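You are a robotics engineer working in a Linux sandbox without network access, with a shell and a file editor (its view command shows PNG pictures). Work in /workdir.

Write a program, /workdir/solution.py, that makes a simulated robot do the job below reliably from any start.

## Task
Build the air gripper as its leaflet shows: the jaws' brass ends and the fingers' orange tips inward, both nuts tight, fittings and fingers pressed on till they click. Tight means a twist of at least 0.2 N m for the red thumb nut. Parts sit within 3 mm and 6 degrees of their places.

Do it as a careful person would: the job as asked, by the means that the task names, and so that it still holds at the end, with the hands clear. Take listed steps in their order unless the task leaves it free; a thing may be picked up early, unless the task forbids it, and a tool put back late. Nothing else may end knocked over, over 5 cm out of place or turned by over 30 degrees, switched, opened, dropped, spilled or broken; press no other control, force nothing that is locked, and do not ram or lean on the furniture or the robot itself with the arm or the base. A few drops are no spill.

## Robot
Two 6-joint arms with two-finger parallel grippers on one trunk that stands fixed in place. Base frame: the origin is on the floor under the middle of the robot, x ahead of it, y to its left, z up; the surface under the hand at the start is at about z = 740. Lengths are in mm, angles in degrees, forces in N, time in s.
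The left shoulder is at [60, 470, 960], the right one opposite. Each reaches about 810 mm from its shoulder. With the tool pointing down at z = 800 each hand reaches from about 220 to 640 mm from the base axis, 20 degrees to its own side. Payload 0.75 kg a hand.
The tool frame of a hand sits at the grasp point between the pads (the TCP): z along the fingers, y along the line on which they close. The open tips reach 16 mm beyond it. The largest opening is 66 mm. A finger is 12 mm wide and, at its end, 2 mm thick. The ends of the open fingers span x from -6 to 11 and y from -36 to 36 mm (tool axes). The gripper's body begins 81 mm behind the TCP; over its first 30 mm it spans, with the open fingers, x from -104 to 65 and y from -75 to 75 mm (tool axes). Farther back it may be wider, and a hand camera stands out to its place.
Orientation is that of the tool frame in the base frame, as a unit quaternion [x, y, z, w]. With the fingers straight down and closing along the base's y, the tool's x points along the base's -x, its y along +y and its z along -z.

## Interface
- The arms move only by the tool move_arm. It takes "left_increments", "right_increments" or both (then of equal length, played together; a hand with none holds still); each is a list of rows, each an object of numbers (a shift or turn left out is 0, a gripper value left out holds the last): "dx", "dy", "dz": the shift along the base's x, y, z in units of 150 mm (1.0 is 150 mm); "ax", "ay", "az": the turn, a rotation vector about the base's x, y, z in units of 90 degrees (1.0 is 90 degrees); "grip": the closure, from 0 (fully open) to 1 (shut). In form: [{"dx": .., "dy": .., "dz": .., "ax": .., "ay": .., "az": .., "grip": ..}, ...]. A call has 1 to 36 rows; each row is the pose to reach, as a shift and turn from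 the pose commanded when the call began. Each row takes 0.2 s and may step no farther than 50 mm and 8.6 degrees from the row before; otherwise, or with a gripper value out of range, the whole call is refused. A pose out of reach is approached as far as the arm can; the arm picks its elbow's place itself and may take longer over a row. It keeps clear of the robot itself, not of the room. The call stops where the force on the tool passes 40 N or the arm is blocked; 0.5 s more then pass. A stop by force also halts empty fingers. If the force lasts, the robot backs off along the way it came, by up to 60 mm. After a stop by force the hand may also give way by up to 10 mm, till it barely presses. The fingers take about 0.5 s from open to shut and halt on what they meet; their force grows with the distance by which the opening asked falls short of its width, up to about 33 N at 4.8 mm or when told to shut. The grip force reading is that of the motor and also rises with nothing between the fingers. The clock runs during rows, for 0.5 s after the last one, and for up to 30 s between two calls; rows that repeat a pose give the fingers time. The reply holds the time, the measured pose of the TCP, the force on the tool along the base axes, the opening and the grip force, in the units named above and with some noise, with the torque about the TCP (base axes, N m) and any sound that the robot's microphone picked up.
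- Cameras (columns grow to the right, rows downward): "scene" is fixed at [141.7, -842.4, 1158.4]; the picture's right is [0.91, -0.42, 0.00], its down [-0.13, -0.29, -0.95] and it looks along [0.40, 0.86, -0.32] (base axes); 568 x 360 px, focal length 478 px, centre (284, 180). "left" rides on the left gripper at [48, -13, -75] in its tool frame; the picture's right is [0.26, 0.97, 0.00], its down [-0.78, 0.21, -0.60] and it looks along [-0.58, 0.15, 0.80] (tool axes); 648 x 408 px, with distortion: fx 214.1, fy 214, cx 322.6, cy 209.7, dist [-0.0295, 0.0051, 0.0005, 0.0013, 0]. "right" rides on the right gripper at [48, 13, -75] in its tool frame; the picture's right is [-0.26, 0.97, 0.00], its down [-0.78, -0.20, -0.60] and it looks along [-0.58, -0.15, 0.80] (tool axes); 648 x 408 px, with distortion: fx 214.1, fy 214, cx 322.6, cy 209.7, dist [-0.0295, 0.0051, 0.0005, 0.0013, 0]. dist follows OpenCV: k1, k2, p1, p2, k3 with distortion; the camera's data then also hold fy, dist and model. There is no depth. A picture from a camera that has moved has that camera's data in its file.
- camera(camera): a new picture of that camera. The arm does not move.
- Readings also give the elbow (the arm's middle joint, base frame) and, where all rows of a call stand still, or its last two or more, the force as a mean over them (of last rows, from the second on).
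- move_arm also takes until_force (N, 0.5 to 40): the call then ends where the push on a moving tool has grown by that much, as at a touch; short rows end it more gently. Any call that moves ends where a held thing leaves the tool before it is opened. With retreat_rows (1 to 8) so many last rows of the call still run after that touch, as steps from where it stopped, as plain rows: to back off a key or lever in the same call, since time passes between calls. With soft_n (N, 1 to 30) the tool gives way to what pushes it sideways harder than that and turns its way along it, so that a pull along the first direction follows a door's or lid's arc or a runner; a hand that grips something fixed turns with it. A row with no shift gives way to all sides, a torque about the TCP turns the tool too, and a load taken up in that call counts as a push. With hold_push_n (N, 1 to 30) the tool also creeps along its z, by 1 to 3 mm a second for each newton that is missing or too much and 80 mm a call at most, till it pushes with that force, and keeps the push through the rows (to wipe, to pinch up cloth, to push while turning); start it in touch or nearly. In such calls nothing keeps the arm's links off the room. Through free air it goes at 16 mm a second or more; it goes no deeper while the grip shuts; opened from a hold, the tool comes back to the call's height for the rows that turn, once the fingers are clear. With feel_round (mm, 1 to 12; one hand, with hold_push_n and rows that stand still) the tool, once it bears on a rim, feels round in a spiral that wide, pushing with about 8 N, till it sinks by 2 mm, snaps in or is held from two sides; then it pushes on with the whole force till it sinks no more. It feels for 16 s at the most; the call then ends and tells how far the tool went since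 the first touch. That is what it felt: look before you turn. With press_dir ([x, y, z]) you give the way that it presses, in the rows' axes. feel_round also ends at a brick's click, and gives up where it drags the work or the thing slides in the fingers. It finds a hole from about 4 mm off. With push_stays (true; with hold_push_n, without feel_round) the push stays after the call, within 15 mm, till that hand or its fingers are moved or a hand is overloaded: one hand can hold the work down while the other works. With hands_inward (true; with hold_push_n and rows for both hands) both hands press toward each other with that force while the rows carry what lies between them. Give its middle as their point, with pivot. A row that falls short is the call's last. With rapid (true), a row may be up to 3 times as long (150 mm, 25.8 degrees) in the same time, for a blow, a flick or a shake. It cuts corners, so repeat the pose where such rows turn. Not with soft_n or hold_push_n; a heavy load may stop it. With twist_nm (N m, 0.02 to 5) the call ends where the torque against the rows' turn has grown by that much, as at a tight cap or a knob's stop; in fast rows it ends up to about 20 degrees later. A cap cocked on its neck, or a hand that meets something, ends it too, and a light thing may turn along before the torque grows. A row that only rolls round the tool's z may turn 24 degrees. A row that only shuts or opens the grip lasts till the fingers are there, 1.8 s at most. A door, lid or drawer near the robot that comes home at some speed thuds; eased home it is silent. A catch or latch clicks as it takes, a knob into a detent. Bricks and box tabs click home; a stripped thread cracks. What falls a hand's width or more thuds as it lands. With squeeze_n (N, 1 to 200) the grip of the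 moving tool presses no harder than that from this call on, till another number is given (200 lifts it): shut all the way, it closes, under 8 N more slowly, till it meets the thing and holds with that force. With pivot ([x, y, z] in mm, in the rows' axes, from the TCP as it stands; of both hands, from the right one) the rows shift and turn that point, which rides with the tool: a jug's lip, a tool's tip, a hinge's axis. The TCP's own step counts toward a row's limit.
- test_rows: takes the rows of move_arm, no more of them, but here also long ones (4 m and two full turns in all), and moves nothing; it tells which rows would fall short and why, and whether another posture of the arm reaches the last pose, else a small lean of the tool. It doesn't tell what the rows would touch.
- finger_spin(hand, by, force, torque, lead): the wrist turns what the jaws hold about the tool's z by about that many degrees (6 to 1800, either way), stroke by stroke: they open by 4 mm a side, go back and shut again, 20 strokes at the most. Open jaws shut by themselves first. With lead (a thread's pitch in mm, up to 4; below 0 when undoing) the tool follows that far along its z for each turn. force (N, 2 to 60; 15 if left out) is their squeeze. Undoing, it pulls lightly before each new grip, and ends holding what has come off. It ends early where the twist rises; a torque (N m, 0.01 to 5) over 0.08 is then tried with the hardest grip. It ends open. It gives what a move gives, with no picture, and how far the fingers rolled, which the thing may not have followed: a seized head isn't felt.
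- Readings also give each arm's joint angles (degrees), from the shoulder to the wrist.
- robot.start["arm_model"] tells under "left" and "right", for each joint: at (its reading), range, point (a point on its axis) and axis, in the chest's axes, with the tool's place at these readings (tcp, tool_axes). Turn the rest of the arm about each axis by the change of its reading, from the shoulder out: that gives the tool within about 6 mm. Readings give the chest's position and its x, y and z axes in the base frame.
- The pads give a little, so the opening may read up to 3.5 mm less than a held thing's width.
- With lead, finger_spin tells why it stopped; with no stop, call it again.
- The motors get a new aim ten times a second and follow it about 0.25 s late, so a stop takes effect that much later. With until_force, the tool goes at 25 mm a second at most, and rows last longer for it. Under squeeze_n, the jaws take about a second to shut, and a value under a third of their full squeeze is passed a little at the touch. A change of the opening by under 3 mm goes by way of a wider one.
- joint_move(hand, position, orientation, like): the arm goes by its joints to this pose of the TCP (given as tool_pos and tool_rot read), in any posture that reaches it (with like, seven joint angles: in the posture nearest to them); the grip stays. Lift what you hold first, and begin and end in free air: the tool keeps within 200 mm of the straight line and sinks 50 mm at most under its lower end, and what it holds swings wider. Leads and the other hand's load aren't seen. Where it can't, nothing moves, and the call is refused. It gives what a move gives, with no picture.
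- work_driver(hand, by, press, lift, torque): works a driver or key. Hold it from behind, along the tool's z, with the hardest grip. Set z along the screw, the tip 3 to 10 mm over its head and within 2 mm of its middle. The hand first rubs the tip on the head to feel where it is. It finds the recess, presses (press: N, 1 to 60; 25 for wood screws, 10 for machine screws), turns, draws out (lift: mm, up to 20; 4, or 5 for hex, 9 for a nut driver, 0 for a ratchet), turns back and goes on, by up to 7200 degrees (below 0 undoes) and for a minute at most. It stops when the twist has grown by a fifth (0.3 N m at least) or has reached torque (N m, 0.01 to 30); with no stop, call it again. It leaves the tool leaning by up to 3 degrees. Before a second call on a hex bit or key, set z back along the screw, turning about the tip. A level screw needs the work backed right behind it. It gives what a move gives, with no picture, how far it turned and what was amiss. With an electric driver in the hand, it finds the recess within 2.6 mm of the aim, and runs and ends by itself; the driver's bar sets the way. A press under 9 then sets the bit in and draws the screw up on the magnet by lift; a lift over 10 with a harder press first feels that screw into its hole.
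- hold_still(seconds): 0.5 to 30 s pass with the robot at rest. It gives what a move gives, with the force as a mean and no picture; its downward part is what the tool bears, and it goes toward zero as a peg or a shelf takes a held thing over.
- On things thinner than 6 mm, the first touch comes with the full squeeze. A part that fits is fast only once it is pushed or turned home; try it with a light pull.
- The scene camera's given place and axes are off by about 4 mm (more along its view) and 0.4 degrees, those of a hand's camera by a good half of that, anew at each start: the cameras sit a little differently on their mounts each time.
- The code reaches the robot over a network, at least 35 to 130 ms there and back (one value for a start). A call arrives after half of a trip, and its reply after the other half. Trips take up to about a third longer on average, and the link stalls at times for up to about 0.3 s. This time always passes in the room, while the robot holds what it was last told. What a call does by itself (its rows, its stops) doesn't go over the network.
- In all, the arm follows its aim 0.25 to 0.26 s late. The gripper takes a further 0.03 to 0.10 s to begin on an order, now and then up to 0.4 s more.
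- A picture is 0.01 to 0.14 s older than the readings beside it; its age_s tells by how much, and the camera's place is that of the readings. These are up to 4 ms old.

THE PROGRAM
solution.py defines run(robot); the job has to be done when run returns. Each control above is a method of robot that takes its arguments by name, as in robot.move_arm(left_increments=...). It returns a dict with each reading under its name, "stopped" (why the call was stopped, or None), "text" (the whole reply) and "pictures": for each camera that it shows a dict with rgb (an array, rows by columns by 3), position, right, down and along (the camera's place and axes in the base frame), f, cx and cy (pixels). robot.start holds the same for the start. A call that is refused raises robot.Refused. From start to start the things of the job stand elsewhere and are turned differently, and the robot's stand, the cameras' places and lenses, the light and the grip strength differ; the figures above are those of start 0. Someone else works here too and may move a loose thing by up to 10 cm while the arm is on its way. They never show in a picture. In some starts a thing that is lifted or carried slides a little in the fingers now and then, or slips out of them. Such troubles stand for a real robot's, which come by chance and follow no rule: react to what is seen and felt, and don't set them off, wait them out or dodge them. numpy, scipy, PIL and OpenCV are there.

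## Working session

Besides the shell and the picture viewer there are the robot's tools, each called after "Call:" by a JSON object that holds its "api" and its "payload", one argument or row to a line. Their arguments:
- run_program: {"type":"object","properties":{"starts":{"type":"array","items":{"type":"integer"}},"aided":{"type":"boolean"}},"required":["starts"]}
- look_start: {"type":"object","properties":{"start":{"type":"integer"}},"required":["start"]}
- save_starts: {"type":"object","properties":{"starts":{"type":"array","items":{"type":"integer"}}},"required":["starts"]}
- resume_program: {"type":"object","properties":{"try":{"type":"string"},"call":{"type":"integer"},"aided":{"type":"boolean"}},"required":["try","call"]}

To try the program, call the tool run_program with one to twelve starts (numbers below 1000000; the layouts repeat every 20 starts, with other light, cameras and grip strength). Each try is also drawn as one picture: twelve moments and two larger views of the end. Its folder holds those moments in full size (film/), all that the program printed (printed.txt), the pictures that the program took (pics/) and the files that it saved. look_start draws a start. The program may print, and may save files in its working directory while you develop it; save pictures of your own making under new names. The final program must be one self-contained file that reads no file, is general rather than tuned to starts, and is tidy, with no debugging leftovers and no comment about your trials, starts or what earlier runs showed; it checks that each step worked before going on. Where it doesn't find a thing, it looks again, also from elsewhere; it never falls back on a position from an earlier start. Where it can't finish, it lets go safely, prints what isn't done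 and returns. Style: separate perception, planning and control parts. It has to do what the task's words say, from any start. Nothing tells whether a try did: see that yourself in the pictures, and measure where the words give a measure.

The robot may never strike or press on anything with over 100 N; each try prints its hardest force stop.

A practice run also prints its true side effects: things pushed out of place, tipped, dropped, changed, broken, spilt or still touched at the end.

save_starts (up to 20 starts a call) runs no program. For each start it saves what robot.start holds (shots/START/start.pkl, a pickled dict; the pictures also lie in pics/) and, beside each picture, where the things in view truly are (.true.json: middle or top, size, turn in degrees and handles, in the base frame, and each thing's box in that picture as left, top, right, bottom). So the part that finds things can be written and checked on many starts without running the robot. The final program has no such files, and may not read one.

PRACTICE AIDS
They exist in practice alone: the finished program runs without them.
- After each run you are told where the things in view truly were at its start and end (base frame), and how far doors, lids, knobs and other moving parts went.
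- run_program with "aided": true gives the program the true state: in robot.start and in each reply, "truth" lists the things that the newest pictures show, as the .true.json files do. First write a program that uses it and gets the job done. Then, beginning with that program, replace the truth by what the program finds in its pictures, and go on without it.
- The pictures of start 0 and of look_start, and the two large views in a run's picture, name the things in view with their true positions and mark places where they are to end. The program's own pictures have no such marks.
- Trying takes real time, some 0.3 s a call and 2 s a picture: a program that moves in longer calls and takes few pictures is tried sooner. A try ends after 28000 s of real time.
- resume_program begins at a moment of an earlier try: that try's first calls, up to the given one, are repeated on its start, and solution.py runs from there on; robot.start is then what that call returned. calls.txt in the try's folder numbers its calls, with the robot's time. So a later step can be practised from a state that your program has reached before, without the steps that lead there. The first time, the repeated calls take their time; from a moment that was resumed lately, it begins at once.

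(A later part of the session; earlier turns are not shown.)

```bash
cd /workdir && cat src/f_world.py src/h_control.py
```

```text
# ======================================================================================
# Perception: the things on the table
# ======================================================================================

FARTHEST_STRAY = 220.0
MAP_CELL = 2.0
MAP_X, MAP_Y = np.arange(230, 830, MAP_CELL), np.arange(-480, 330, MAP_CELL)


class Thing:
    """One thing. Its place is in the frame of the hand that holds it or the board it stands in, else of the base."""

    def __init__(self, kind, estimator):
        self.kind = kind
        self.place = estimator.add(np.eye(4), np.zeros(6))
        self.holder = None
        self.nest = None
        self.seat = None
        self.known = self.met = self.sought = self.staged = False
        self.hints = []
        self.misses = 0
        self.support = 0.0  # dev

    def linked(self):
        if self.holder:
            return self.holder.tool() @ self.place.linked()
        return self.nest.linked() @ self.place.linked() if self.nest else self.place.linked()

    @property
    def pose(self):
        return self.linked().pose if self.holder or self.nest else self.place.value

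    @property
    def loose(self):
        return bool(self.kind.keys) and not (self.kind.fixed or self.holder or self.nest or self.seat)

    def slack(self, scale=1.0):
        """How it may have shifted unnoticed."""
        if self.holder:
            return spread_matrix(scale * np.array([1.0, 0.3, 1.5, 1.5, 3.0, 0.0 if self.kind.round else 1.5]))
        return self.kind.play(self.pose, 1.2 * scale, 40 / self.kind.radius * scale)


class View:
    """A picture of a hand's camera, without what the hand's own fingers hide."""

    def __init__(self, shot, hand):
        self.hand, self.picture = hand, Picture(shot)
        hand.move_to(told_pose(shot) @ inverse(hand.told_mount))
        self.seen, self.missed = set(), set()

    def mask_fingers(self):
        to_camera = inverse(self.hand.mount.value)
        hulls = [apply(to_camera, points) for hull in (FINGER_BLADE, FINGER_KNUCKLE)
                 for points in both_fingers(hull, self.hand.width)]
        self.picture.cover(hulls, 2)

    def from_above(self, image, z):
        """The image as it lies on the level z."""
        grid = np.stack(np.broadcast_arrays(MAP_X[:, None], MAP_Y[None, :], z), -1)
        points = apply(inverse(self.hand.camera().pose), grid)
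        pixels = self.picture.project(points)
        usable = self.picture.is_free(pixels) & (points[..., 2] > 0.45 * np.linalg.norm(points, axis=-1))
        return sample(image, pixels) * usable


def patches(top_view, size, count):
    """The places, with their yaws, where a map holds patches of that size."""
    width, length = size
    reach = int(0.5 * np.hypot(width, length) / MAP_CELL) + 6
    x, y = np.meshgrid(*[np.arange(-reach, reach + 1) * MAP_CELL] * 2, indexing="ij")
    yaws = np.arange(-90, 90, 360 / reach) if max(size) > 40 else np.zeros(1)
    responses = []
    for yaw in np.radians(yaws):
        outside = np.maximum(np.abs(x * np.cos(yaw) + y * np.sin(yaw)) - width / 2,
                             np.abs(y * np.cos(yaw) - x * np.sin(yaw)) - length / 2)
        inside, ring = outside <= 0, (outside > 3) & (outside < 11)
        kernel = (inside / inside.sum() - 0.8 * ring / ring.sum()).astype(np.float32)
        responses.append(cv2.filter2D(top_view.astype(np.float32), -1, kernel, borderType=cv2.BORDER_CONSTANT))
    best, turned = np.max(responses, 0), np.argmax(responses, 0)
    peaks = np.argwhere((best == ndimage.maximum_filter(best, max(7, int(min(size) / MAP_CELL)))) & (best > 0.12))
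    peaks = sorted(peaks, key=lambda peak: -best[tuple(peak)])[:count]
    return [(MAP_X[i], MAP_Y[j], yaws[turned[i, j]]) for i, j in peaks]


class World:
    """What is known of the hands and the things, kept up to date from pictures."""

    def __init__(self, start):
        self.filter = Filter()
        self.hands = {side: Hand(start, side, self.filter) for side in ("left", "right")}
        self.things = [Thing(kind, self.filter) for name, kind in KINDS.items() for _ in range(1 + (name in PAIRS))]

    def all(self, name):
        return [thing for thing in self.things if thing.kind.name == name]

    def one(self, name):
        return self.all(name)[0]

    def known(self, *but):
        return [thing for thing in self.things if thing.known and thing not in but]

    def held_by(self, hand):
        return next((thing for thing in self.things if thing.holder is hand), None)

    def take_in(self, shot, side, *but):
        """Updates everything that a picture shows, and returns the view."""
        view = View(shot, self.hands[side])
        self.calibrate(view)
        view.mask_fingers()
        for thing in self.known(*but):
            if not thing.holder and thing.kind.shape.rows:
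                self.observe(view, thing)
        nested = {thing for thing in self.things if thing.nest}
        if nested & view.missed and not nested & view.seen:
            view.missed.add(self.one("board"))
        for thing in self.known():
            if thing in view.missed and thing.loose:
                self.find(view, thing.kind.name, thorough=True)
                if thing.misses > 2:
                    self.lose(thing)
        return view

    def calibrate(self, view):
        """Finds how the camera sits on its mount from the edges of the open fingers."""
        hand = view.hand
        if hand.calibrations >= 6 or hand.width < 25 or self.held_by(hand):
            return
        seen, shape = Linked(np.eye(4)).seen_from(hand.mount.linked()), finger_outline(hand.width)
        covariance = self.filter.spread(seen) + spread_matrix((0.5, 0.5, 0.5, 0.05, 0.05, 0.05))
        start = search(view.picture, shape, seen.pose, covariance, most=4000)[1]
        match = Match(view.picture, shape, seen.pose, covariance, start, noise=0.5)
        if match.support > 0.45:
            self.absorb(seen, match)
            hand.calibrations += 1

    def absorb(self, seen, match):
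        step = gap(match.pose, seen.pose)
        self.filter.update(seen, match.information, match.pull + match.information @ step,
                           match.floor + np.diag(np.square(0.05 * step)))

    def screens(self, camera, kind, place, *but):
        """The other things that may stand between the camera and a thing of that kind, in the camera's frame."""
        back = inverse(camera)
        middle = apply(back @ place, kind.middle)
        found = []
        for other in self.known(*but):
            at = back @ other.pose
            centre = apply(at, other.kind.middle)
            share = np.clip(centre @ middle / (middle @ middle), 0, 1)
            if np.linalg.norm(centre - share * middle) < other.kind.radius + kind.radius:
                found.append((other.kind.shape, at))
        return found

    def match(self, view, thing, slack):
        """Fits a thing near where it is believed to be; returns its linked pose in the camera too."""
        camera = view.hand.camera()
        seen = thing.linked().seen_from(camera)
        axes = thing.holder.tool().pose[:3, :3] if thing.holder else np.eye(3)
        into_camera = both_turned(camera.pose[:3, :3].T @ axes)
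        covariance = self.filter.spread(seen) + into_camera @ slack @ into_camera.T
        screens = self.screens(camera.pose, thing.kind, thing.pose, thing)
        start = search(view.picture, thing.kind.shape, seen.pose, covariance, screens)[1]
        return seen, Match(view.picture, thing.kind.shape, seen.pose, covariance, start, screens)

    def rise(self, view, thing):
        """How far a thing that is guided sideways stands above its place, or None if it isn't seen."""
        seen, match = self.match(view, thing, spread_matrix((0.5, 0.5, 4.0, 1.0, 1.0, 0.0)))
        note("rise", thing.kind.name, round(match.support, 2), gap(view.hand.camera().pose @ match.pose, thing.pose))  # dev
        if match.support < thing.kind.least_support(thing.pose):
            return None
        return (view.hand.camera().pose @ match.pose)[2, 3] - thing.pose[2, 3]

    def observe(self, view, thing, scales=(1.0,)):
        """Looks for a thing where it should be and learns from it. Tells whether it was there.

        A search at a wider scale counts only if it fits clearly better.
        """
        options = [(scale, *self.match(view, thing, thing.slack(scale))) for scale in scales]
        scale, seen, match = max(options, key=lambda option: option[2].support - 0.05 * option[0])
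        if match.support < thing.kind.least_support(thing.pose):
            if match.share > 0.6 and match.expected > 25:
                thing.misses += 1
                view.missed.add(thing)
            return False
        step = gap(match.pose, seen.pose)
        if step @ np.linalg.solve(self.filter.spread(seen) + match.covariance + match.floor, step) > 12:
            if thing.kind.fixed:
                self.filter.loosen(view.hand.drift, spread_matrix(Hand.DRIFT))
            else:
                self.filter.loosen(thing.place, thing.slack(scale))
        self.absorb(seen, match)
        thing.misses = 0
        thing.support = match.support  # dev
        view.seen.add(thing)
        return True

    def take_up(self, thing, hand, spin, point, grasp):
        """The pads have closed on a point of the thing: they centre it and square it to themselves."""
        ideal = inverse(grasp) @ pose(point)
        pinch = (thing.linked() @ Linked(upright(0, 0, 0, spin) @ pose(point))).seen_from(hand.tool())
        kept = np.array([1.0, 0, 1, 0, 1, 0])
        pinch = Linked(nudged(ideal, kept * gap(pinch.pose, ideal)), kept[:, None] * pinch.slope)
        held = pinch @ Linked(pose(-point))
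        carry = carry_over(held.pose[:3, 3] - pinch.pose[:3, 3])
        self.filter.assign(thing.place, held, carry @ spread_matrix((0.4, 0.4, 0.5, 1.5, 1.5, 1.0)) @ carry.T)
        if thing.nest:
            self.filter.loosen(thing.nest.place, thing.nest.slack())
        thing.holder, thing.nest, thing.misses = hand, None, 0

    def put_down(self, thing, place, shift):
        """The thing has been let go and should rest at the pose, give or take a level shift."""
        thing.holder, thing.misses = None, 0
        self.filter.assign(thing.place, Linked(place), thing.kind.play(place, shift, 30 * shift / thing.kind.radius))

    def lose(self, thing, *hints):
        """The thing isn't where it was believed to be. The hints are poses where it may have ended."""
        note("LOST", thing.kind.name, thing.pose[:3, 3])  # dev
        self.filter.assign(thing.place, Linked(thing.pose), np.zeros((6, 6)))
        thing.holder = thing.nest = thing.seat = None
        thing.known = thing.sought = thing.staged = False
        thing.hints = list(hints)

    def unexplained(self, view):
        """A mask of the picture without the known things, except for the board that others stand on."""
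        mask = np.ones(view.picture.free.shape, np.float32)
        back = inverse(view.hand.camera().pose)
        for thing in self.known(self.one("board")):
            for _, corners in thing.kind.shape.solids:
                points = apply(back @ thing.pose, corners)
                if points[:, 2].min() > 5:
                    hull = cv2.convexHull(np.round(view.picture.project(points)).astype(np.int32))
                    cv2.fillConvexPoly(mask, hull, 0)
                    cv2.polylines(mask, [hull], True, 0, 3)
        return mask

    def on_board(self, x, y):
        board = self.one("board")
        return board.known and (np.abs(apply(inverse(board.pose), (x, y, 0))) < board.kind.corners.max(0))[:2].all()

    def guesses(self, view, kind, thorough):
        """Groups of poses, one group for each patch of the picture that might belong to such a thing."""
        mask = self.unexplained(view)
        small = len(kind.rests) > 1
        rests, levels = (kind.rests, kind.levels + (BOARD_TOP,) * small) if thorough else (kind.rests[:1], kind.levels[:1])
        for rest, level, (stuff, spot, size) in itertools.product(rests, levels, kind.keys):
            spot = apply(rest, spot)
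            height = TABLE_Z + level + spot[2]
            top_view = view.from_above(view.picture.stuff(stuff) * mask, height)
            for x, y, yaw in patches(top_view, size, 5 if small else 3):
                if not small:
                    yaws = [yaw, yaw + 180][:3 - len(kind.turns)]
                elif self.on_board(x, y) != (level == BOARD_TOP):
                    continue
                else:
                    yaws = [0] if kind.round and abs(rest[2, 2]) > 0.9 else range(0, 360, 20)
                yield [upright(x, y, height, yaw) @ pose(-spot) @ rest for yaw in yaws]

    def nests_for(self, name):
        board = self.one("board")
        return [board.pose @ spun(angle) @ pose(nest)
                for nest in NESTS.get(name, ()) for angle in board.kind.turns if board.known]

    def trial(self, view, kind, places):
        """The best match among some rough poses at one height, as (merit, match, resting pose)."""
        camera = view.hand.camera()
        rough = kind.play(places[0], 2.5 + 0.04 * kind.radius, 4.0 if kind.radius > 40 else 6.0, camera.pose[:3, :3].T)
        screens = self.screens(camera.pose, kind, places[0])
        starts = []
        for place in places:
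            seen = Linked(place).seen_from(camera)
            covariance = self.filter.spread(seen)
            keep_depth = np.outer(*[np.r_[unit(seen.pose[:3, 3]), 0, 0, 0]] * 2)
            keep_depth[3:, 3:] = np.eye(3)
            covariance = rough + keep_depth @ covariance @ keep_depth
            starts.append((*search(view.picture, kind.shape, seen.pose, covariance, screens, 700), covariance, place))
        starts.sort(key=lambda start: -start[0])
        match, rest = max(((Match(view.picture, kind.shape, start, covariance, start, screens), place)
                           for _, start, covariance, place in starts[:3]), key=lambda option: option[0].support)
        eye, found = camera.pose[:3, 3], camera.pose @ match.pose
        ray = found[:3, 3] - eye
        merit = match.support - 0.002 * abs(found[2, 3] - rest[2, 3]) - 0.02 * lies(rest)
        found[:3, 3] = eye + ray * (rest[2, 3] - eye[2]) / min(ray[2], -1.0)
        return merit * (match.share > 0.45), match, levelled(found, rest)

    def find(self, view, name, thorough=False):
        """Looks all over the picture for the things of a kind that aren't known or have just been missed.

        A thorough look also expects them fallen over, on the board, in its nests or where hinted.
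        """
        kind = KINDS[name]
        missing = [thing for thing in self.all(name) if not thing.known or thing in view.missed and thing.loose]
        if not missing:
            return
        hints = [*self.nests_for(name), *(hint for thing in missing for hint in thing.hints)] if thorough else []
        groups = [*self.guesses(view, kind, thorough), *([hint] for hint in hints)]
        for merit, match, place in sorted((self.trial(view, kind, group) for group in groups), key=lambda trial: -trial[0]):
            if merit < kind.least_support(place) + 0.04:
                continue
            middle = apply(place, kind.middle)
            taken = any(np.linalg.norm(middle - apply(other.pose, other.kind.middle)) < min(other.kind.radius, 15)
                        for other in self.known(*missing))
            near = [thing for thing in missing if not thing.met or apart(thing.pose, place) < FARTHEST_STRAY]
            if near and not taken:
                thing = min(near, key=lambda thing: apart(thing.pose, place))
                missing.remove(thing)
                self.admit(view, thing, match, place)
                if thorough: note("FOUND", name, thing.known, round(merit, 2), thing.pose[:3, 3], round(yaw_of(thing.pose)), round(tilt_of(thing.pose)))  # dev

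    def admit(self, view, thing, match, place):
        """Enters a thing that was just found resting at a pose."""
        before = thing.pose
        self.filter.assign(thing.place, Linked(place), thing.kind.play(place, 30.0, 15.0))
        self.absorb(thing.linked().seen_from(view.hand.camera()), match)
        view.missed.discard(thing)
        thing.known, thing.staged = self.observe(view, thing), False
        if thing.kind.name == "board":
            if thing.met and thing.pose[:3, 0] @ before[:3, 0] < 0:
                self.turn_board()
            elif thing.known and not thing.met:
                self.fill_nests(view)
        if thing.kind.name == "cover" and thing.known and not thing.met:
            self.put_down(self.one("rest"), levelled(thing.pose, upright(0, 0, TABLE_Z)), 0.0)
            self.one("rest").known = True
        thing.met |= thing.known

    def turn_board(self):
        board = self.one("board")
        self.filter.assign(board.place, board.linked() @ Linked(spun(180)), np.zeros((6, 6)))

    def find_leaflet(self, view):
        """Looks for the leaflet behind the body."""
        leaflet, body = self.one("leaflet"), self.one("body")
        if leaflet.known or not body.known:
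            return
        camera = view.hand.camera().pose
        covariance = spread_matrix((18, 18, 0.5, 0.1, 0.1, 2), camera[:3, :3].T)
        matches = []
        for x, y in itertools.product((120, 180, 240), (-60, 0, 60, 120)):
            place = body.pose @ pose((x, y, 0))
            screens = self.screens(camera, leaflet.kind, place)
            start = search(view.picture, leaflet.kind.shape, inverse(camera) @ place, covariance, screens, 600)[1]
            matches.append(Match(view.picture, leaflet.kind.shape, start, covariance, start, screens))
        best = max(matches, key=lambda match: match.support * match.expected)
        if best.support > 0.5:
            self.admit(view, leaflet, best, levelled(camera @ best.pose, body.pose))

    def fill_nests(self, view):
        """Enters the small parts at their nests in the board, which is turned so that their colours agree."""
        board = self.one("board")
        nests = [(KINDS[name], nest) for name, places in NESTS.items() for nest in places]

        def agreement(place):
            back = inverse(view.hand.camera().pose) @ place
            pixels = view.picture.project(apply(back, [np.add(nest, kind.keys[0][1]) for kind, nest in nests]))
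            return sum(sample(cv2.blur(view.picture.stuff(kind.keys[0][0]), (7, 7)), pixel[None])[0]
                       for (kind, _), pixel in zip(nests, pixels))

        if agreement(board.pose @ spun(180)) > agreement(board.pose):
            self.turn_board()
        for name, places in NESTS.items():
            for thing, nest in zip(self.all(name), places):
                self.filter.assign(thing.place, Linked(pose(nest)), spread_matrix((0.5, 0.5, 0.3, 0.3, 0.3, 0)))
                thing.nest, thing.known, thing.met = board, True, True
        for name in NESTS:
            for thing in self.all(name):
                self.observe(view, thing)


# ======================================================================================
# Control: one arm
# ======================================================================================

ROW_UNITS = np.array([150.0, 150, 150, 90, 90, 90])
ROW_KEYS = ("dx", "dy", "dz", "ax", "ay", "az")
MOST_ROWS = 34
FRICTION_LAG = np.array([0.1, 1.0, 0.3, 0.22, 0.12, 0.12])
JOINT_GIVE = np.array([1.0, 1.0, 1.0, 3.0, 3.0, 3.0])


class Setback(Exception):
    """A step didn't go as planned; it may be tried again."""


class Arm:
    """Moves a hand to true poses.

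    Friction keeps each joint behind its order by a small angle, in the direction it last turned. The
    order leads by that angle, so that the tool goes straight even where a joint turns round. aim is the
    reading that the present order should give in free air. twist is the torque that the wrist feels
    against a clockwise turn.
    """

    def __init__(self, robot, hand):
        self.robot, self.hand, self.side = robot, hand, hand.side
        self.aim = hand.read
        self.lead = np.zeros(6)
        self.reply = robot.start  # dev
        self.twist = 0.0
        self.opening = OPEN_WIDTH
        self.clicked = False

    @property
    def tool(self):
        return self.hand.true_for(self.hand.read)

    @property  # dev
    def force(self):  # dev
        return np.array(self.reply[f"{self.side}_ft_force"])  # dev

    def take_in(self, reply):
        self.reply = reply  # dev
        for sound in re.findall("snap|click|pop", reply.get("heard") or ""):
            self.clicked = sound != "pop"
        self.hand.move_to(read_pose(reply, self.side))
        self.hand.width = reply[f"{self.side}_grip_width"]
        self.twist = -self.hand.read[:3, 2] @ reply[f"{self.side}_torque"]
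        return reply

    def order(self, aim, lead):
        """The shoulder's friction grows with the reach."""
        linkage = self.hand.linkage
        reach = np.linalg.norm((linkage.wrist(aim) - linkage.shoulder)[:2])
        return linkage.bent(aim, lead * FRICTION_LAG * (1, 0.3 + reach / 800, 1, 1, 1, 1))

    def leading(self, aims, keep_lead):
        """Rows for the aims, as (order, aim, lead); a step that is too long for one row takes several."""
        rows = [(self.order(self.aim, self.lead), self.aim, self.lead)]
        for aim in aims:
            last_order, last_aim, last_lead = rows[-1]
            turned = np.linalg.solve(self.hand.linkage.slopes(aim), gap(aim, last_aim))
            lead = last_lead if keep_lead else np.clip(last_lead + turned / 0.04, -1, 1)
            step = gap(self.order(aim, lead), last_order)
            count = int(max(np.linalg.norm(step[:3]) / 48, np.linalg.norm(step[3:]) / 8.4)) + 1
            rows += [(nudged(last_order, step * k / count), nudged(last_aim, gap(aim, last_aim) * k / count),
                      last_lead + (lead - last_lead) * k / count) for k in range(1, count + 1)]
        return rows[1:]

    def play(self, aims, opening=None, keep_lead=False, **options):
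        """Runs through the aims, in as many calls as it takes. Returns False if the twist asked for stopped it."""
        if opening is not None:
            self.opening = float(np.clip(opening, 0, OPEN_WIDTH))
        rows = self.leading(aims, keep_lead)
        while rows:
            start = self.order(self.aim, self.lead)
            steps = [gap(order, start) for order, _, _ in rows[:MOST_ROWS]]
            increments = [dict(zip(ROW_KEYS, (step / ROW_UNITS).tolist()), grip=1 - self.opening / OPEN_WIDTH)
                          for step in itertools.takewhile(lambda step: np.linalg.norm(step[3:]) < 165, steps)]
            try:
                reply = self.take_in(self.robot.move_arm(**{f"{self.side}_increments": increments}, **options))
            except self.robot.Refused as refusal:
                raise Setback(refusal) from refusal
            _, self.aim, self.lead = rows[len(increments) - 1]
            del rows[:len(increments)]
            if reply["stopped"]:
                self.lead = np.zeros(6)
                self.settle()
                if "torque grew" in reply["stopped"]:
                    return False
                raise Setback(reply["stopped"])
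        return True

    def settle(self):
        """Takes the reading as the aim; right only where the tool hangs free."""
        self.aim = self.hand.read

    def ease(self):
        """Takes most of the push off, but never pulls: the order still leads the way it last went."""
        self.play([self.hand.read], keep_lead=True)

    def follow(self, tools, opening=None, **options):
        """Runs through true poses, after the fingers have gone to the opening if one is given."""
        aims = [self.aim] * (opening is not None) + [self.hand.read_for(tool) for tool in tools]
        return self.play(aims, opening, **options)

    def glide(self, tool, pace):
        """Goes straight to a true pose, by about pace mm a row."""
        step = gap(self.hand.read_for(tool), self.aim)
        count = int(max(np.linalg.norm(step[:3]) / pace, np.linalg.norm(step[3:]) / min(0.5 * pace, 8))) + 1
        self.play([nudged(self.aim, step * (k + 1) / count) for k in range(count)])

    def press(self, tool, depth):
        """Orders a pose that far below where the tool is held up, such that the soft joints push it straight down."""
        rises = self.hand.linkage.slopes(tool)[2]
        angles = JOINT_GIVE * rises
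        self.glide(self.hand.linkage.bent(tool, -depth * angles / (rises @ angles)), 3.0)

    def approach(self, tool, pace=4.0):
        """Glides through free air."""
        self.glide(tool, pace)
        self.settle()

    def travel(self, room, goal, hulls, opening=None):
        tools = way(self.hand.linkage, room, hulls, self.hand.true_for(self.aim), goal)
        self.play([self.hand.read_for(tool) for tool in tools], opening)
        self.settle()

    def lift(self, height):
        """Rises as far as it is let; the step after it finds out what is amiss."""
        with contextlib.suppress(Setback):
            self.approach(within_reach(self.hand.linkage, raised(self.tool, height), 7.0), 6.0)

    def set_opening(self, opening):
        self.play([self.aim], opening)
```

```bash
cd /workdir && grep -v ' ok ' /tmp/rl.txt | head; pgrep -af t33; cat devtail.py; cat dev.py; cat vw.py; cat lg.py; cat build.sh; cat ex.py
```

```text
13 FAIL jaw[([764.0, -284.0], -19)] 37 
66 FAIL finger[([700.0, -241.0], -178)] 16 jaw:r25/49
74 FAIL cover[([536.0, -390.0], 12)] 19 


# ---- development only ----
import pickle as _pickle, time as _time, sys as _sys, os as _os, traceback as _tb
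np.set_printoptions(precision=1, suppress=True, linewidth=200)
_NAMES={'gripper piston':'piston','jaw guide':'guide','blue cover plate':'cover','sliding jaw':'jaw','yellow sensor':'sensor','gripper finger':'finger','air fitting':'fitting','red thumb nut':'nut','kit board':'board'}
class _Tap:
    """Logs every call."""
    def __init__(self, robot):
        self.robot, self.start, self.Refused, self.log = robot, robot.start, robot.Refused, []
        self.notes = open('notes.txt', 'w'); self.t0 = _time.time(); self.file = open('log.pkl', 'wb'); self.calls = 0; self.time = 0
        self.state = None; self.places = {}; self.tcp = {}
        if RESUME:
            self.state = _pickle.load(open(f'/workdir/runs/{RESUME[0]}/ckpt_{RESUME[1]:04d}.pkl', 'rb'))
            self.calls = RESUME[1]; self.now = robot.start; self.start = self.state['start']
        _pickle.dump(('start', {}, self.start), self.file)
        self.views = open('views.pkl', 'wb')
    def __getattr__(self, name):
        def call(**kw):
            self.calls += 1
            r = getattr(self.robot, name)(**kw)
            if name != 'camera': _pickle.dump((name, kw, r, self.calls), self.file); self.file.flush()
            self.time = r.get('time', self.time); self.last = r; self.tcp.update({s: np.array(r[s + '_tool_pos']) for s in ('left', 'right') if s + '_tool_pos' in r}); _watch(r)
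            extra = [l for l in r['text'].split('\n') if l and not l.startswith(('time', 'left_', 'right_', 'left joints', 'right joints', 'chest', 'truth', 'stops so far'))] if name != 'camera' else []
            if extra or r['stopped']: note('   !!', name, r['stopped'] or '', *[e for e in extra if not r['stopped'] or r['stopped'] not in e])
            return r
        return call
def note(*a):
    print(f'[{_TAP.calls} {_TAP.time:.0f}s]', *a, file=_TAP.notes, flush=True)
def _tap(robot):
    global _TAP
    _TAP = _Tap(robot); return _TAP
def _plain(o):
    return {k: v for k, v in vars(o).items() if isinstance(v, (int, float, bool, str, np.ndarray, np.number, np.bool_, set, tuple)) or v is None}
def _world_state(W):
    return dict(cov=W.filter.covariance.astype(np.float64), values=[u.value for u in W.filter.unknowns], hands={s: _plain(h) for s, h in W.hands.items()},
                things=[dict(_plain(t), holder=t.holder.side if t.holder else None, nest=bool(t.nest)) for t in W.things])
def _load_world(W, st):
    W.filter.covariance = st['cov'].copy()
    for u, v in zip(W.filter.unknowns, st['values']): u.value = v
    for s, h in W.hands.items(): vars(h).update(st['hands'][s])
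    for t, d in zip(W.things, st['things']):
        vars(t).update(d); t.holder = W.hands.get(d['holder']); t.nest = W.one('board') if d.get('nest') else None
def _truth(r):
    t = r.get('truth') or []
    if isinstance(t, dict): t = t.get('things', [])
    return t
def _versus(t, truth):
    c = [x for x in truth if _NAMES.get(x['name']) == t.kind.name]
    if not c: return ''
    m = apply(t.pose, t.kind.middle); x = min(c, key=lambda x: np.linalg.norm(m - x['centre']))
    return f" est-true {np.round(m - x['centre'], 1)} z {x['foot_top_z'][0]:.0f} yaw {x['yaw']:.0f} tilt {x['tilt']}/{tilt_of(t.pose):.0f}"
def _sighted(job, view, t):
    note('   sight', t.kind.name + '(held)' * bool(t.holder), f'{t.support:.2f}' if t in view.seen else 'MISS', _versus(t, _truth(_TAP.last)))
def _nut(seat):
    c = [t for t in _truth(_TAP.last) if "nut" in t["name"]]
    if not c: return ''
    t = min(c, key=lambda t: np.linalg.norm(np.array(t['centre'][:2]) - seat.pose[:2, 3])); return int(t['yaw']), t['centre'][2]
def _watch(r):
    """Notes things that moved far without being near a hand."""
    for t in _truth(r):
        key = t['name']; old = _TAP.places.setdefault(key, [])
        c = np.array(t['centre'], float)
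        if not any(np.linalg.norm(c - o) < 4 for o in old):
            hands = [_TAP.tcp[s] for s in _TAP.tcp]
            if _TAP.calls > 9 and all(np.linalg.norm(c - h) > 45 for h in hands) and len(old) >= 1 + (_NAMES.get(key) in PAIRS): note('   ?? NEW PLACE', key, t['centre'], 'yaw', t['yaw'], 'tilt', t['tilt'], t['foot_top_z'])
            old.append(c)
def _looked(job, view, reply, but=()):
    W = job.world
    _pickle.dump(dict(call=_TAP.calls, side=view.hand.side, shot=reply['pictures'][view.hand.side], world=_world_state(W), truth=_truth(reply),
                      seen=[W.things.index(t) for t in view.seen]), _TAP.views); _TAP.views.flush()
    tool = view.hand.tool().pose
    near = sorted([t for t in W.known(*but) if t.kind.name not in ('board', 'leaflet')], key=lambda t: np.linalg.norm(apply(t.pose, t.kind.middle) - apply(tool, PINCH)))[:2]
    out = [f"{t.kind.name} {f'{t.support:.2f}' if t in view.seen else 'MISS'}" + _versus(t, _truth(reply)) for t in near]
    note('   look', view.hand.side, '; '.join(out))
def _report(job):
    note('WORLD', '; '.join(f"{t.kind.name} {t.pose[:3, 3].round().astype(int)} {yaw_of(t.pose):.0f} {t.support:.2f}" if t.known else t.kind.name + ' NONE' for t in job.world.things))
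def _checkpoint(job, plan=None):
    W = job.world
    st = dict(start=_TAP.start, world=_world_state(W), arms={s: dict(_plain(a), reply={k: v for k, v in a.reply.items() if k != 'pictures'}) for s, a in job.arms.items()}, job=_plain(job),
              seats=[W.things.index(s.part) if s.part else None for s in job.seats])
    if plan: st['plan'] = dict(_plain(plan), thing=W.things.index(plan.thing), hold=HOLDS[plan.thing.kind.name].index(plan.hold), seat=job.seats.index(plan.seat) if plan.seat else None)
    _pickle.dump(st, open(f'ckpt_{_TAP.calls:04d}.pkl', 'wb')); note('CKPT', _TAP.calls)
def _restore(job, st):
    W = job.world; _load_world(W, st['world']); vars(job).update(st['job'])
    for s, a in job.arms.items(): vars(a).update(st['arms'][s])
    for s, i in zip(job.seats, st['seats']):
        if i is not None: s.part = W.things[i]; s.part.seat = s
    if 'plan' in st:
        d = st['plan']; plan = Plan.__new__(Plan); vars(plan).update(d); plan.thing = W.things[d['thing']]
        plan.hold = HOLDS[plan.thing.kind.name][d['hold']]; plan.seat = job.seats[d['seat']] if d['seat'] is not None else None
        return plan
def _dev_run(job):
    try:
        plan = _restore(job, _TAP.state) if _TAP.state else None
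        if _TAP.state: note('RESUMED', *[gap(read_pose(_TAP.now, s), h.read) for s, h in job.world.hands.items() if s + '_tool_pos' in _TAP.now])
        _experiment(job, plan)
    except Exception:
        note(_tb.format_exc()); print(_tb.format_exc()[-300:])
    note('END real', round(_time.time() - _TAP.t0), 'cpu', round(_time.process_time()))
import pickle,glob,sys,os,json,time,itertools
import numpy as np,cv2
from mont import mont
np.set_printoptions(precision=2,suppress=True,linewidth=170)
for _f in sorted(glob.glob('/workdir/src/*.py')):
    exec(compile(open(_f).read(),_f,'exec'),globals())
def draw(pic,items,scale=2,box=None,masked=True,focus=None):
    """items: (shape, pose in camera frame)"""
    im=np.clip(255*(np.clip(pic.rgb,0,None)/255.)**0.8,0,255).astype(np.uint8)[:,:,::-1].copy()
    if masked: im[pic.free==0]=(im[pic.free==0]*0.7+np.array([40,0,0])).astype(np.uint8)
    E=[Edges(pic,s,T,[o for j,o in enumerate(items) if j!=i],most=3000) for i,(s,T) in enumerate(items)]
    if box is None: box=(0,0,*pic.size)
    if isinstance(box,(int,float)):
        c=pic.project(focus) if focus is not None else pic.size/2
        c=np.clip(c,box,pic.size-box).astype(int); box=(c[0]-box,c[1]-box,c[0]+box,c[1]+box)
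    x0,y0,x1,y1=[int(b) for b in box]
    im=cv2.resize(im[y0:y1,x0:x1],None,fx=scale,fy=scale,interpolation=cv2.INTER_CUBIC)
    for e in E:
        if not len(e): continue
        off,sc=pic.edge_peaks(e,1.5); m=(sc*np.exp(-.5*(off/.6)**2)).max(0)
        for p,q in zip(e.pixel,m):
            cv2.circle(im,(int((p[0]-x0+.5)*scale*16-8),int((p[1]-y0+.5)*scale*16-8)),12,(0,255,0) if q>.3 else (255,0,255),-1,cv2.LINE_AA,4)
    return im
def show(world,view,scale=1,box=None,focus=None):
    back=inverse(view.hand.camera().pose)
    f=apply(back@focus.pose,focus.kind.middle) if focus is not None else None
    return draw(view.picture,[(t.kind.shape,back@t.pose) for t in world.known()],scale,box,focus=f)
NAMES={'gripper piston':'piston','jaw guide':'guide','blue cover plate':'cover','sliding jaw':'jaw','yellow sensor':'sensor','gripper finger':'finger','air fitting':'fitting','red thumb nut':'nut','kit board':'board'}
def truth_poses(things):
    out=[]
    for t in things:
        n=NAMES.get(t['name'])
        if n:
            T=upright(*t['centre'][:2],t['foot_top_z'][0],t['yaw']+90)
            out.append((n,T@pose((0,-{'jaw':3,'finger':5.7}.get(n,0),0))))
    return out
def truth_of(s):
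    th={}
    for f in glob.glob(f'/workdir/shots/{s%20}/pics/*.true.json'):
        for t in json.load(open(f))['things']: th[(t['name'],tuple(t['centre']))]=t
    return truth_poses(th.values())
def versus(thing,truth):
    c=[T for n,T in truth if n==thing.kind.name]
    if not c: return np.r_[thing.pose[:3,3],yaw_of(thing.pose)]
    T=min(c,key=lambda T:np.linalg.norm(T[:3,3]-thing.pose[:3,3]))
    return np.r_[thing.pose[:3,3]-T[:3,3],0 if thing.kind.round else wrap(yaw_of(thing.pose)-yaw_of(T),360/len(thing.kind.turns))]
def load_log(d):
    out=[];f=open(f'/workdir/runs/{d}/log.pkl','rb')
    try:
        while True: out.append(pickle.load(f))
    except (EOFError,pickle.UnpicklingError): return out
exec(open('/workdir/devtail.py').read())
np.set_printoptions(precision=1,suppress=True,linewidth=170)
def load_views(d):
    out=[];f=open(f'/workdir/runs/{d}/views.pkl','rb')
    try:
        while True: out.append(pickle.load(f))
    except (EOFError,pickle.UnpicklingError): return out
def start_of(d): return pickle.load(open(f'/workdir/runs/{d}/log.pkl','rb'))[2]
def restored(d,v):
    W=World(start_of(d));_load_world(W,v['world']);view=View(v['shot'],W.hands[v['side']]);view.mask_fingers();return W,view
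def wrap(angle, period=360.0):
    return (angle + period / 2) % period - period / 2
"""vw.py run scale half-box calls... : overlay of the believed world on the pictures"""
from dev import *
run,scale,box=sys.argv[1],float(sys.argv[2]),int(sys.argv[3]);calls=list(map(int,sys.argv[4:]));ims=[];lab=[]
for v in load_views(run):
    if v['call'] in calls or -v['call'] in calls:
        W,view=restored(run,v);back=inverse(view.hand.camera().pose)
        items=[(t.kind.shape,back@t.pose) for t in W.known() if t.kind.shape.rows] if v['call'] in calls else []
        ims.append(draw(view.picture,items,scale,box or None,masked=False,focus=apply(inverse(view.hand.mount.value),(0,0,35))));lab.append(v['call'])
mont(ims,max(1,min(len(ims),int(1500//ims[0].shape[1]))),'v/a.png',labels=lab)
exec(open('/workdir/dev.py').read())
run=sys.argv[1];a,b=int(sys.argv[2]),int(sys.argv[3]);name=sys.argv[4] if len(sys.argv)>4 else None
for l in load_log(run)[1:]:
    if a<=l[3]<=b:
        n,kw,r,c=l;side='left' if 'left_increments' in kw else 'right';rows=kw.get(side+'_increments',[{}]);e=rows[-1]
        tr=[(t['centre'],t['tilt']) for t in _truth(r) if name and name in t['name']]
        print(c,side[0],len(rows),np.array([e.get(k,0)*150 for k in('dx','dy','dz')]),'g%.2f'%e.get('grip',-1),'pos',r[side+'_tool_pos'],'F',r[side+'_ft_force'],'w',r[side+'_grip_width'],r.get('heard',''),r['stopped'] or '',tr)
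#!/bin/bash
# usage: build.sh experiment.py [run call]   |   build.sh final
cd /workdir
if [ "$1" = final ]; then cat src/*.py | grep -v '# dev$' > solution.py; else
{ cat src/*.py devtail.py; if [ -n "$2" ]; then echo "RESUME=('$2',$3)"; else echo "RESUME=None"; fi; cat $1; } > solution.py; fi
python3 -c "import ast;ast.parse(open('solution.py').read())" && wc -l solution.py
def _experiment(job, plan):
    try:
        job.build()
    except (Unfinished, Setback, job.robot.Refused) as trouble:
        note('NOT FINISHED', repr(trouble)); print('NOT FINISHED', trouble)
    job.withdraw()
```

```bash
cd /workdir && head -90 runs/021_start216/notes.txt | cut -c1-230
```

```text
[3 6s]    look left 
[6 13s]    look right nut 0.60; nut 0.57
[8 21s]    look right guide 0.66; cover 0.49
[10 29s]    look right cover 0.63; finger 0.62
[12 37s]    look right body 0.45; cover 0.66
[14 44s]    look right cover 0.56; finger 0.44
[16 49s]    look right finger 0.59; cover 0.62
[18 54s]    look right guide 0.64; body 0.46
[18 54s] WORLD body [ 520 -124  740] 180 0.46; board [510 111 740] -17 0.79; leaflet NONE; rest [ 523 -309  740] -10 0.00; guide [ 411 -202  740] 7 0.64; cover [ 518 -310  752] -11 0.51; finger [ 635 -286  740] 0 0.59; finger [ 61
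[18 54s] PLAN jaw right lean -25  yaw 62 (array([ 317.4, -241.5]), 0) 48
[20 63s]    look right body 0.42; finger MISS
[20 63s]    sight jaw 0.31 
[21 65s] lined up [ 0.8  0.5  2.7  0.1 -0.2 -0.1]
[22 66s] at take, off [-1.6 -0.3 -2.8  0.1  0.3  0.2]
[23 67s] at take, off [ 0.1 -0.4  1.4 -0.1  0.2 -0. ]
[24 68s] closed 11.0 27.1 [ 1.  -0.7  2.2 -0.5 -0.  -0. ]
[27 78s]    look right jaw MISS; guide 0.54
[27 78s]    sight jaw(held) 0.38 
[27 78s] in hand [ 1.   0.1 -1.6 -0.1 -0.1 -0.1]
[28 82s] down, off [-1.   1.1 -0.2  0.2 -0.2  0.1] [2.7 0.8 8.7]
[30 84s] PLAN fitting left lean 5  yaw 133 (array([330., -50.]), 0) 6
[33 93s]    look left sensor 0.60; nut MISS
[33 93s]    sight fitting 0.52 
[34 95s] lined up [ 0.3 -2.   2.4 -0.3 -0.2  0.2]
[35 97s] at take, off [ 0.4 -0.4 -0.8 -0.3 -0.2 -0.1]
[36 98s] closed 12.1 27.2 [ 0.1  0.6 -0.5 -0.1  0.1 -0.1]
[39 103s]    look left fitting MISS; nut MISS
[39 103s]    sight fitting(held) 0.54 
[39 103s] in hand [ 0.2  0.   0.5  0.1 -0.5 -0. ]
[40 106s] down, off [-0.1  0.5 -0.7  0.1 -0.2 -0.1] [-0.4  0.9  9.2]
[42 109s] PLAN fitting right lean 8  yaw -120 seat 11
[45 117s]    look right nut 0.61; guide 0.44
[45 117s]    sight fitting 0.51 
[46 120s] lined up [-1.6 -0.2 -1.3 -0.2 -0.1 -0.1]
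[47 122s] at take, off [-2.2  0.8 -1.8 -0.2  0.4  0.3]
[48 122s] at take, off [ 0.9 -0.   1.9  0.1 -0.2  0.1]
[49 124s] closed 12.2 27.1 [ 1.5 -1.1  2.   0.1 -0.5  0.1]
[51 125s]    look right fitting MISS; nut 0.59
[51 125s]    sight fitting(held) 0.52 
[51 125s] in hand [-0.9 -0.1 -2.3  0.2 -0.3 -0. ]
[53 130s]    look right fitting MISS; body 0.49
[53 130s]    sight fitting(held) 0.50 
[53 130s] in hand [-0.9 -0.1 -2.2  0.2 -0.4 -0. ]
[54 132s] lined up [ 2.  -1.6  2.  -0.  -0.5  0.2]
[55 132s]    look right fitting MISS; body 0.51
[55 132s]    sight fitting(held) 0.59 
[55 132s] in hand [-1.1 -0.1 -2.1  0.2 -0.5 -0. ]
[56 134s] lined up [ 0.5 -1.4  0.1 -0.1 -0.   0.2]
[57 136s] sunk to 6.0 [-0.2 -0.  -0.6 -0.1  0.3 -0.4] [2.5 2.1 2.8]
[58 137s] sunk to 1.5 [-0.8  1.  -1.  -0.1  0.2 -0.3] [2.4 1.3 4. ]
[59 138s] sunk to -3.0 [-0.5  0.9 -1.1 -0.   0.2 -0.3] [-3.  -1.4  3.2]
[60 139s] pushed, off [ 2.1  3.   7.3  0.5 -0.7 -0.3] [5.3 3.3 2.8]
[61 140s] pushed, off [ 1.9  3.8  8.4  0.4 -0.7  0. ] [1.3 0.9 6.4]
[62 142s] pushed, off [ 1.1  6.  10.9  0.6 -0.8  0.8] [-4.5 -3.5  7.2]
[63 143s] pushed, off [-0.1  8.5 14.4  0.4 -0.6  1.5] [1.6 1.3 7.5]
[64 144s] eased, off [-1.1 10.8 16.9  0.4 -0.5  1.9] [12.1  6.7  0.8]
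[64 144s] SETBACK in deliver the fitting doesn't click
[66 147s] lined up [-0.6 -0.3 -0.1 -0.1 -0.  -0. ]
[67 147s]    look right fitting MISS; body 0.50
[67 147s]    sight fitting(held) 0.51 
[67 147s] in hand [-0.8 -0.1 -2.2  0.2 -0.1 -0. ]
[68 150s] lined up [ 1.1 -0.3 -0.9  0.3  0.1 -0.2]
[69 151s] sunk to 6.0 [ 1.5 -0.5 -1.7  0.   0.  -0.1] [0.8 1.2 3.8]
[70 152s] sunk to 1.5 [ 1.8  0.2 -0.6 -0.  -0.   0. ] [2.5 1.3 3.1]
[71 153s] sunk to -3.0 [ 1.4  0.3 -0.5 -0.  -0.  -0. ] [0.9 0.6 3. ]
[72 154s] pushed, off [ 2.4  3.1  7.8 -0.3 -0.4  0.7] [13.4  8.6  4.1]
[73 156s] pushed, off [ 1.6  6.3 10.1 -0.  -0.7  1.2] [-4.4 -4.3  4.1]
[74 157s] pushed, off [ 0.7  8.3 12.9 -0.1 -0.9  2. ] [-0.4 -1.3  4.5]
[75 158s] pushed, off [ 0.3  8.9 13.7 -0.1 -0.9  2. ] [17.1  9.1 11.2]
[76 159s] eased, off [-0.7 11.3 16.  -0.4 -0.8  2.8] [13.8  7.6  3. ]
[76 159s] SETBACK in deliver the fitting doesn't click
[78 163s] lined up [ 1.3 -0.5 -0.5  0.3  0.  -0.3]
[79 163s]    look right fitting MISS; body 0.50
[79 163s]    sight fitting(held) 0.54 
[79 163s] in hand [-0.7 -0.1 -2.2  0.2  0.1  0. ]
[80 165s] lined up [ 0.8 -1.1 -0.1 -0.1 -0.  -0.3]
[81 166s] sunk to 6.0 [-0.8  1.7  0.8 -0.  -0.1  0. ] [-0.5 -0.1  2.4]
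[82 168s] sunk to 1.5 [-1.1  1.9  0.1 -0.  -0.  -0. ] [1.3 0.7 3.2]
[83 169s] sunk to -3.0 [-1.1  2.2 -0.2 -0.  -0.  -0.1] [-0.5 -0.4  1.5]
[84 170s] pushed, off [ 1.5  5.1  9.1  0.3 -0.7  0.5] [-1.2 -1.   3.7]
[85 171s] pushed, off [ 1.4  5.4  9.8  0.4 -0.8  0.6] [ 0.5 -0.4  6.2]
[86 172s] pushed, off [ 0.5  7.7 12.4  0.3 -0.8  1.5] [13.2  7.2  8.8]
[87 174s] pushed, off [ 0.5  7.8 12.8  0.2 -0.9  1.7] [13.5  6.8 11.6]
[88 174s] eased, off [-0.4 10.9 14.9 -0.  -1.   2.5] [9.4 4.8 1.7]
[88 174s] SETBACK in deliver the fitting doesn't click
[91 181s]    look right fitting MISS; jaw 0.47
[91 181s]    sight fitting(held) 0.45 
[91 181s] in hand [-0.8 -0.2 -2.1  0.2  0.1  0. ]
[92 185s] down, off [ 0.7  0.1  0.6 -0.1  0.1  0. ] [-7.1 -3.5 15. ]
[94 188s] PLAN fitting right lean 8  yaw -150 seat 14
```

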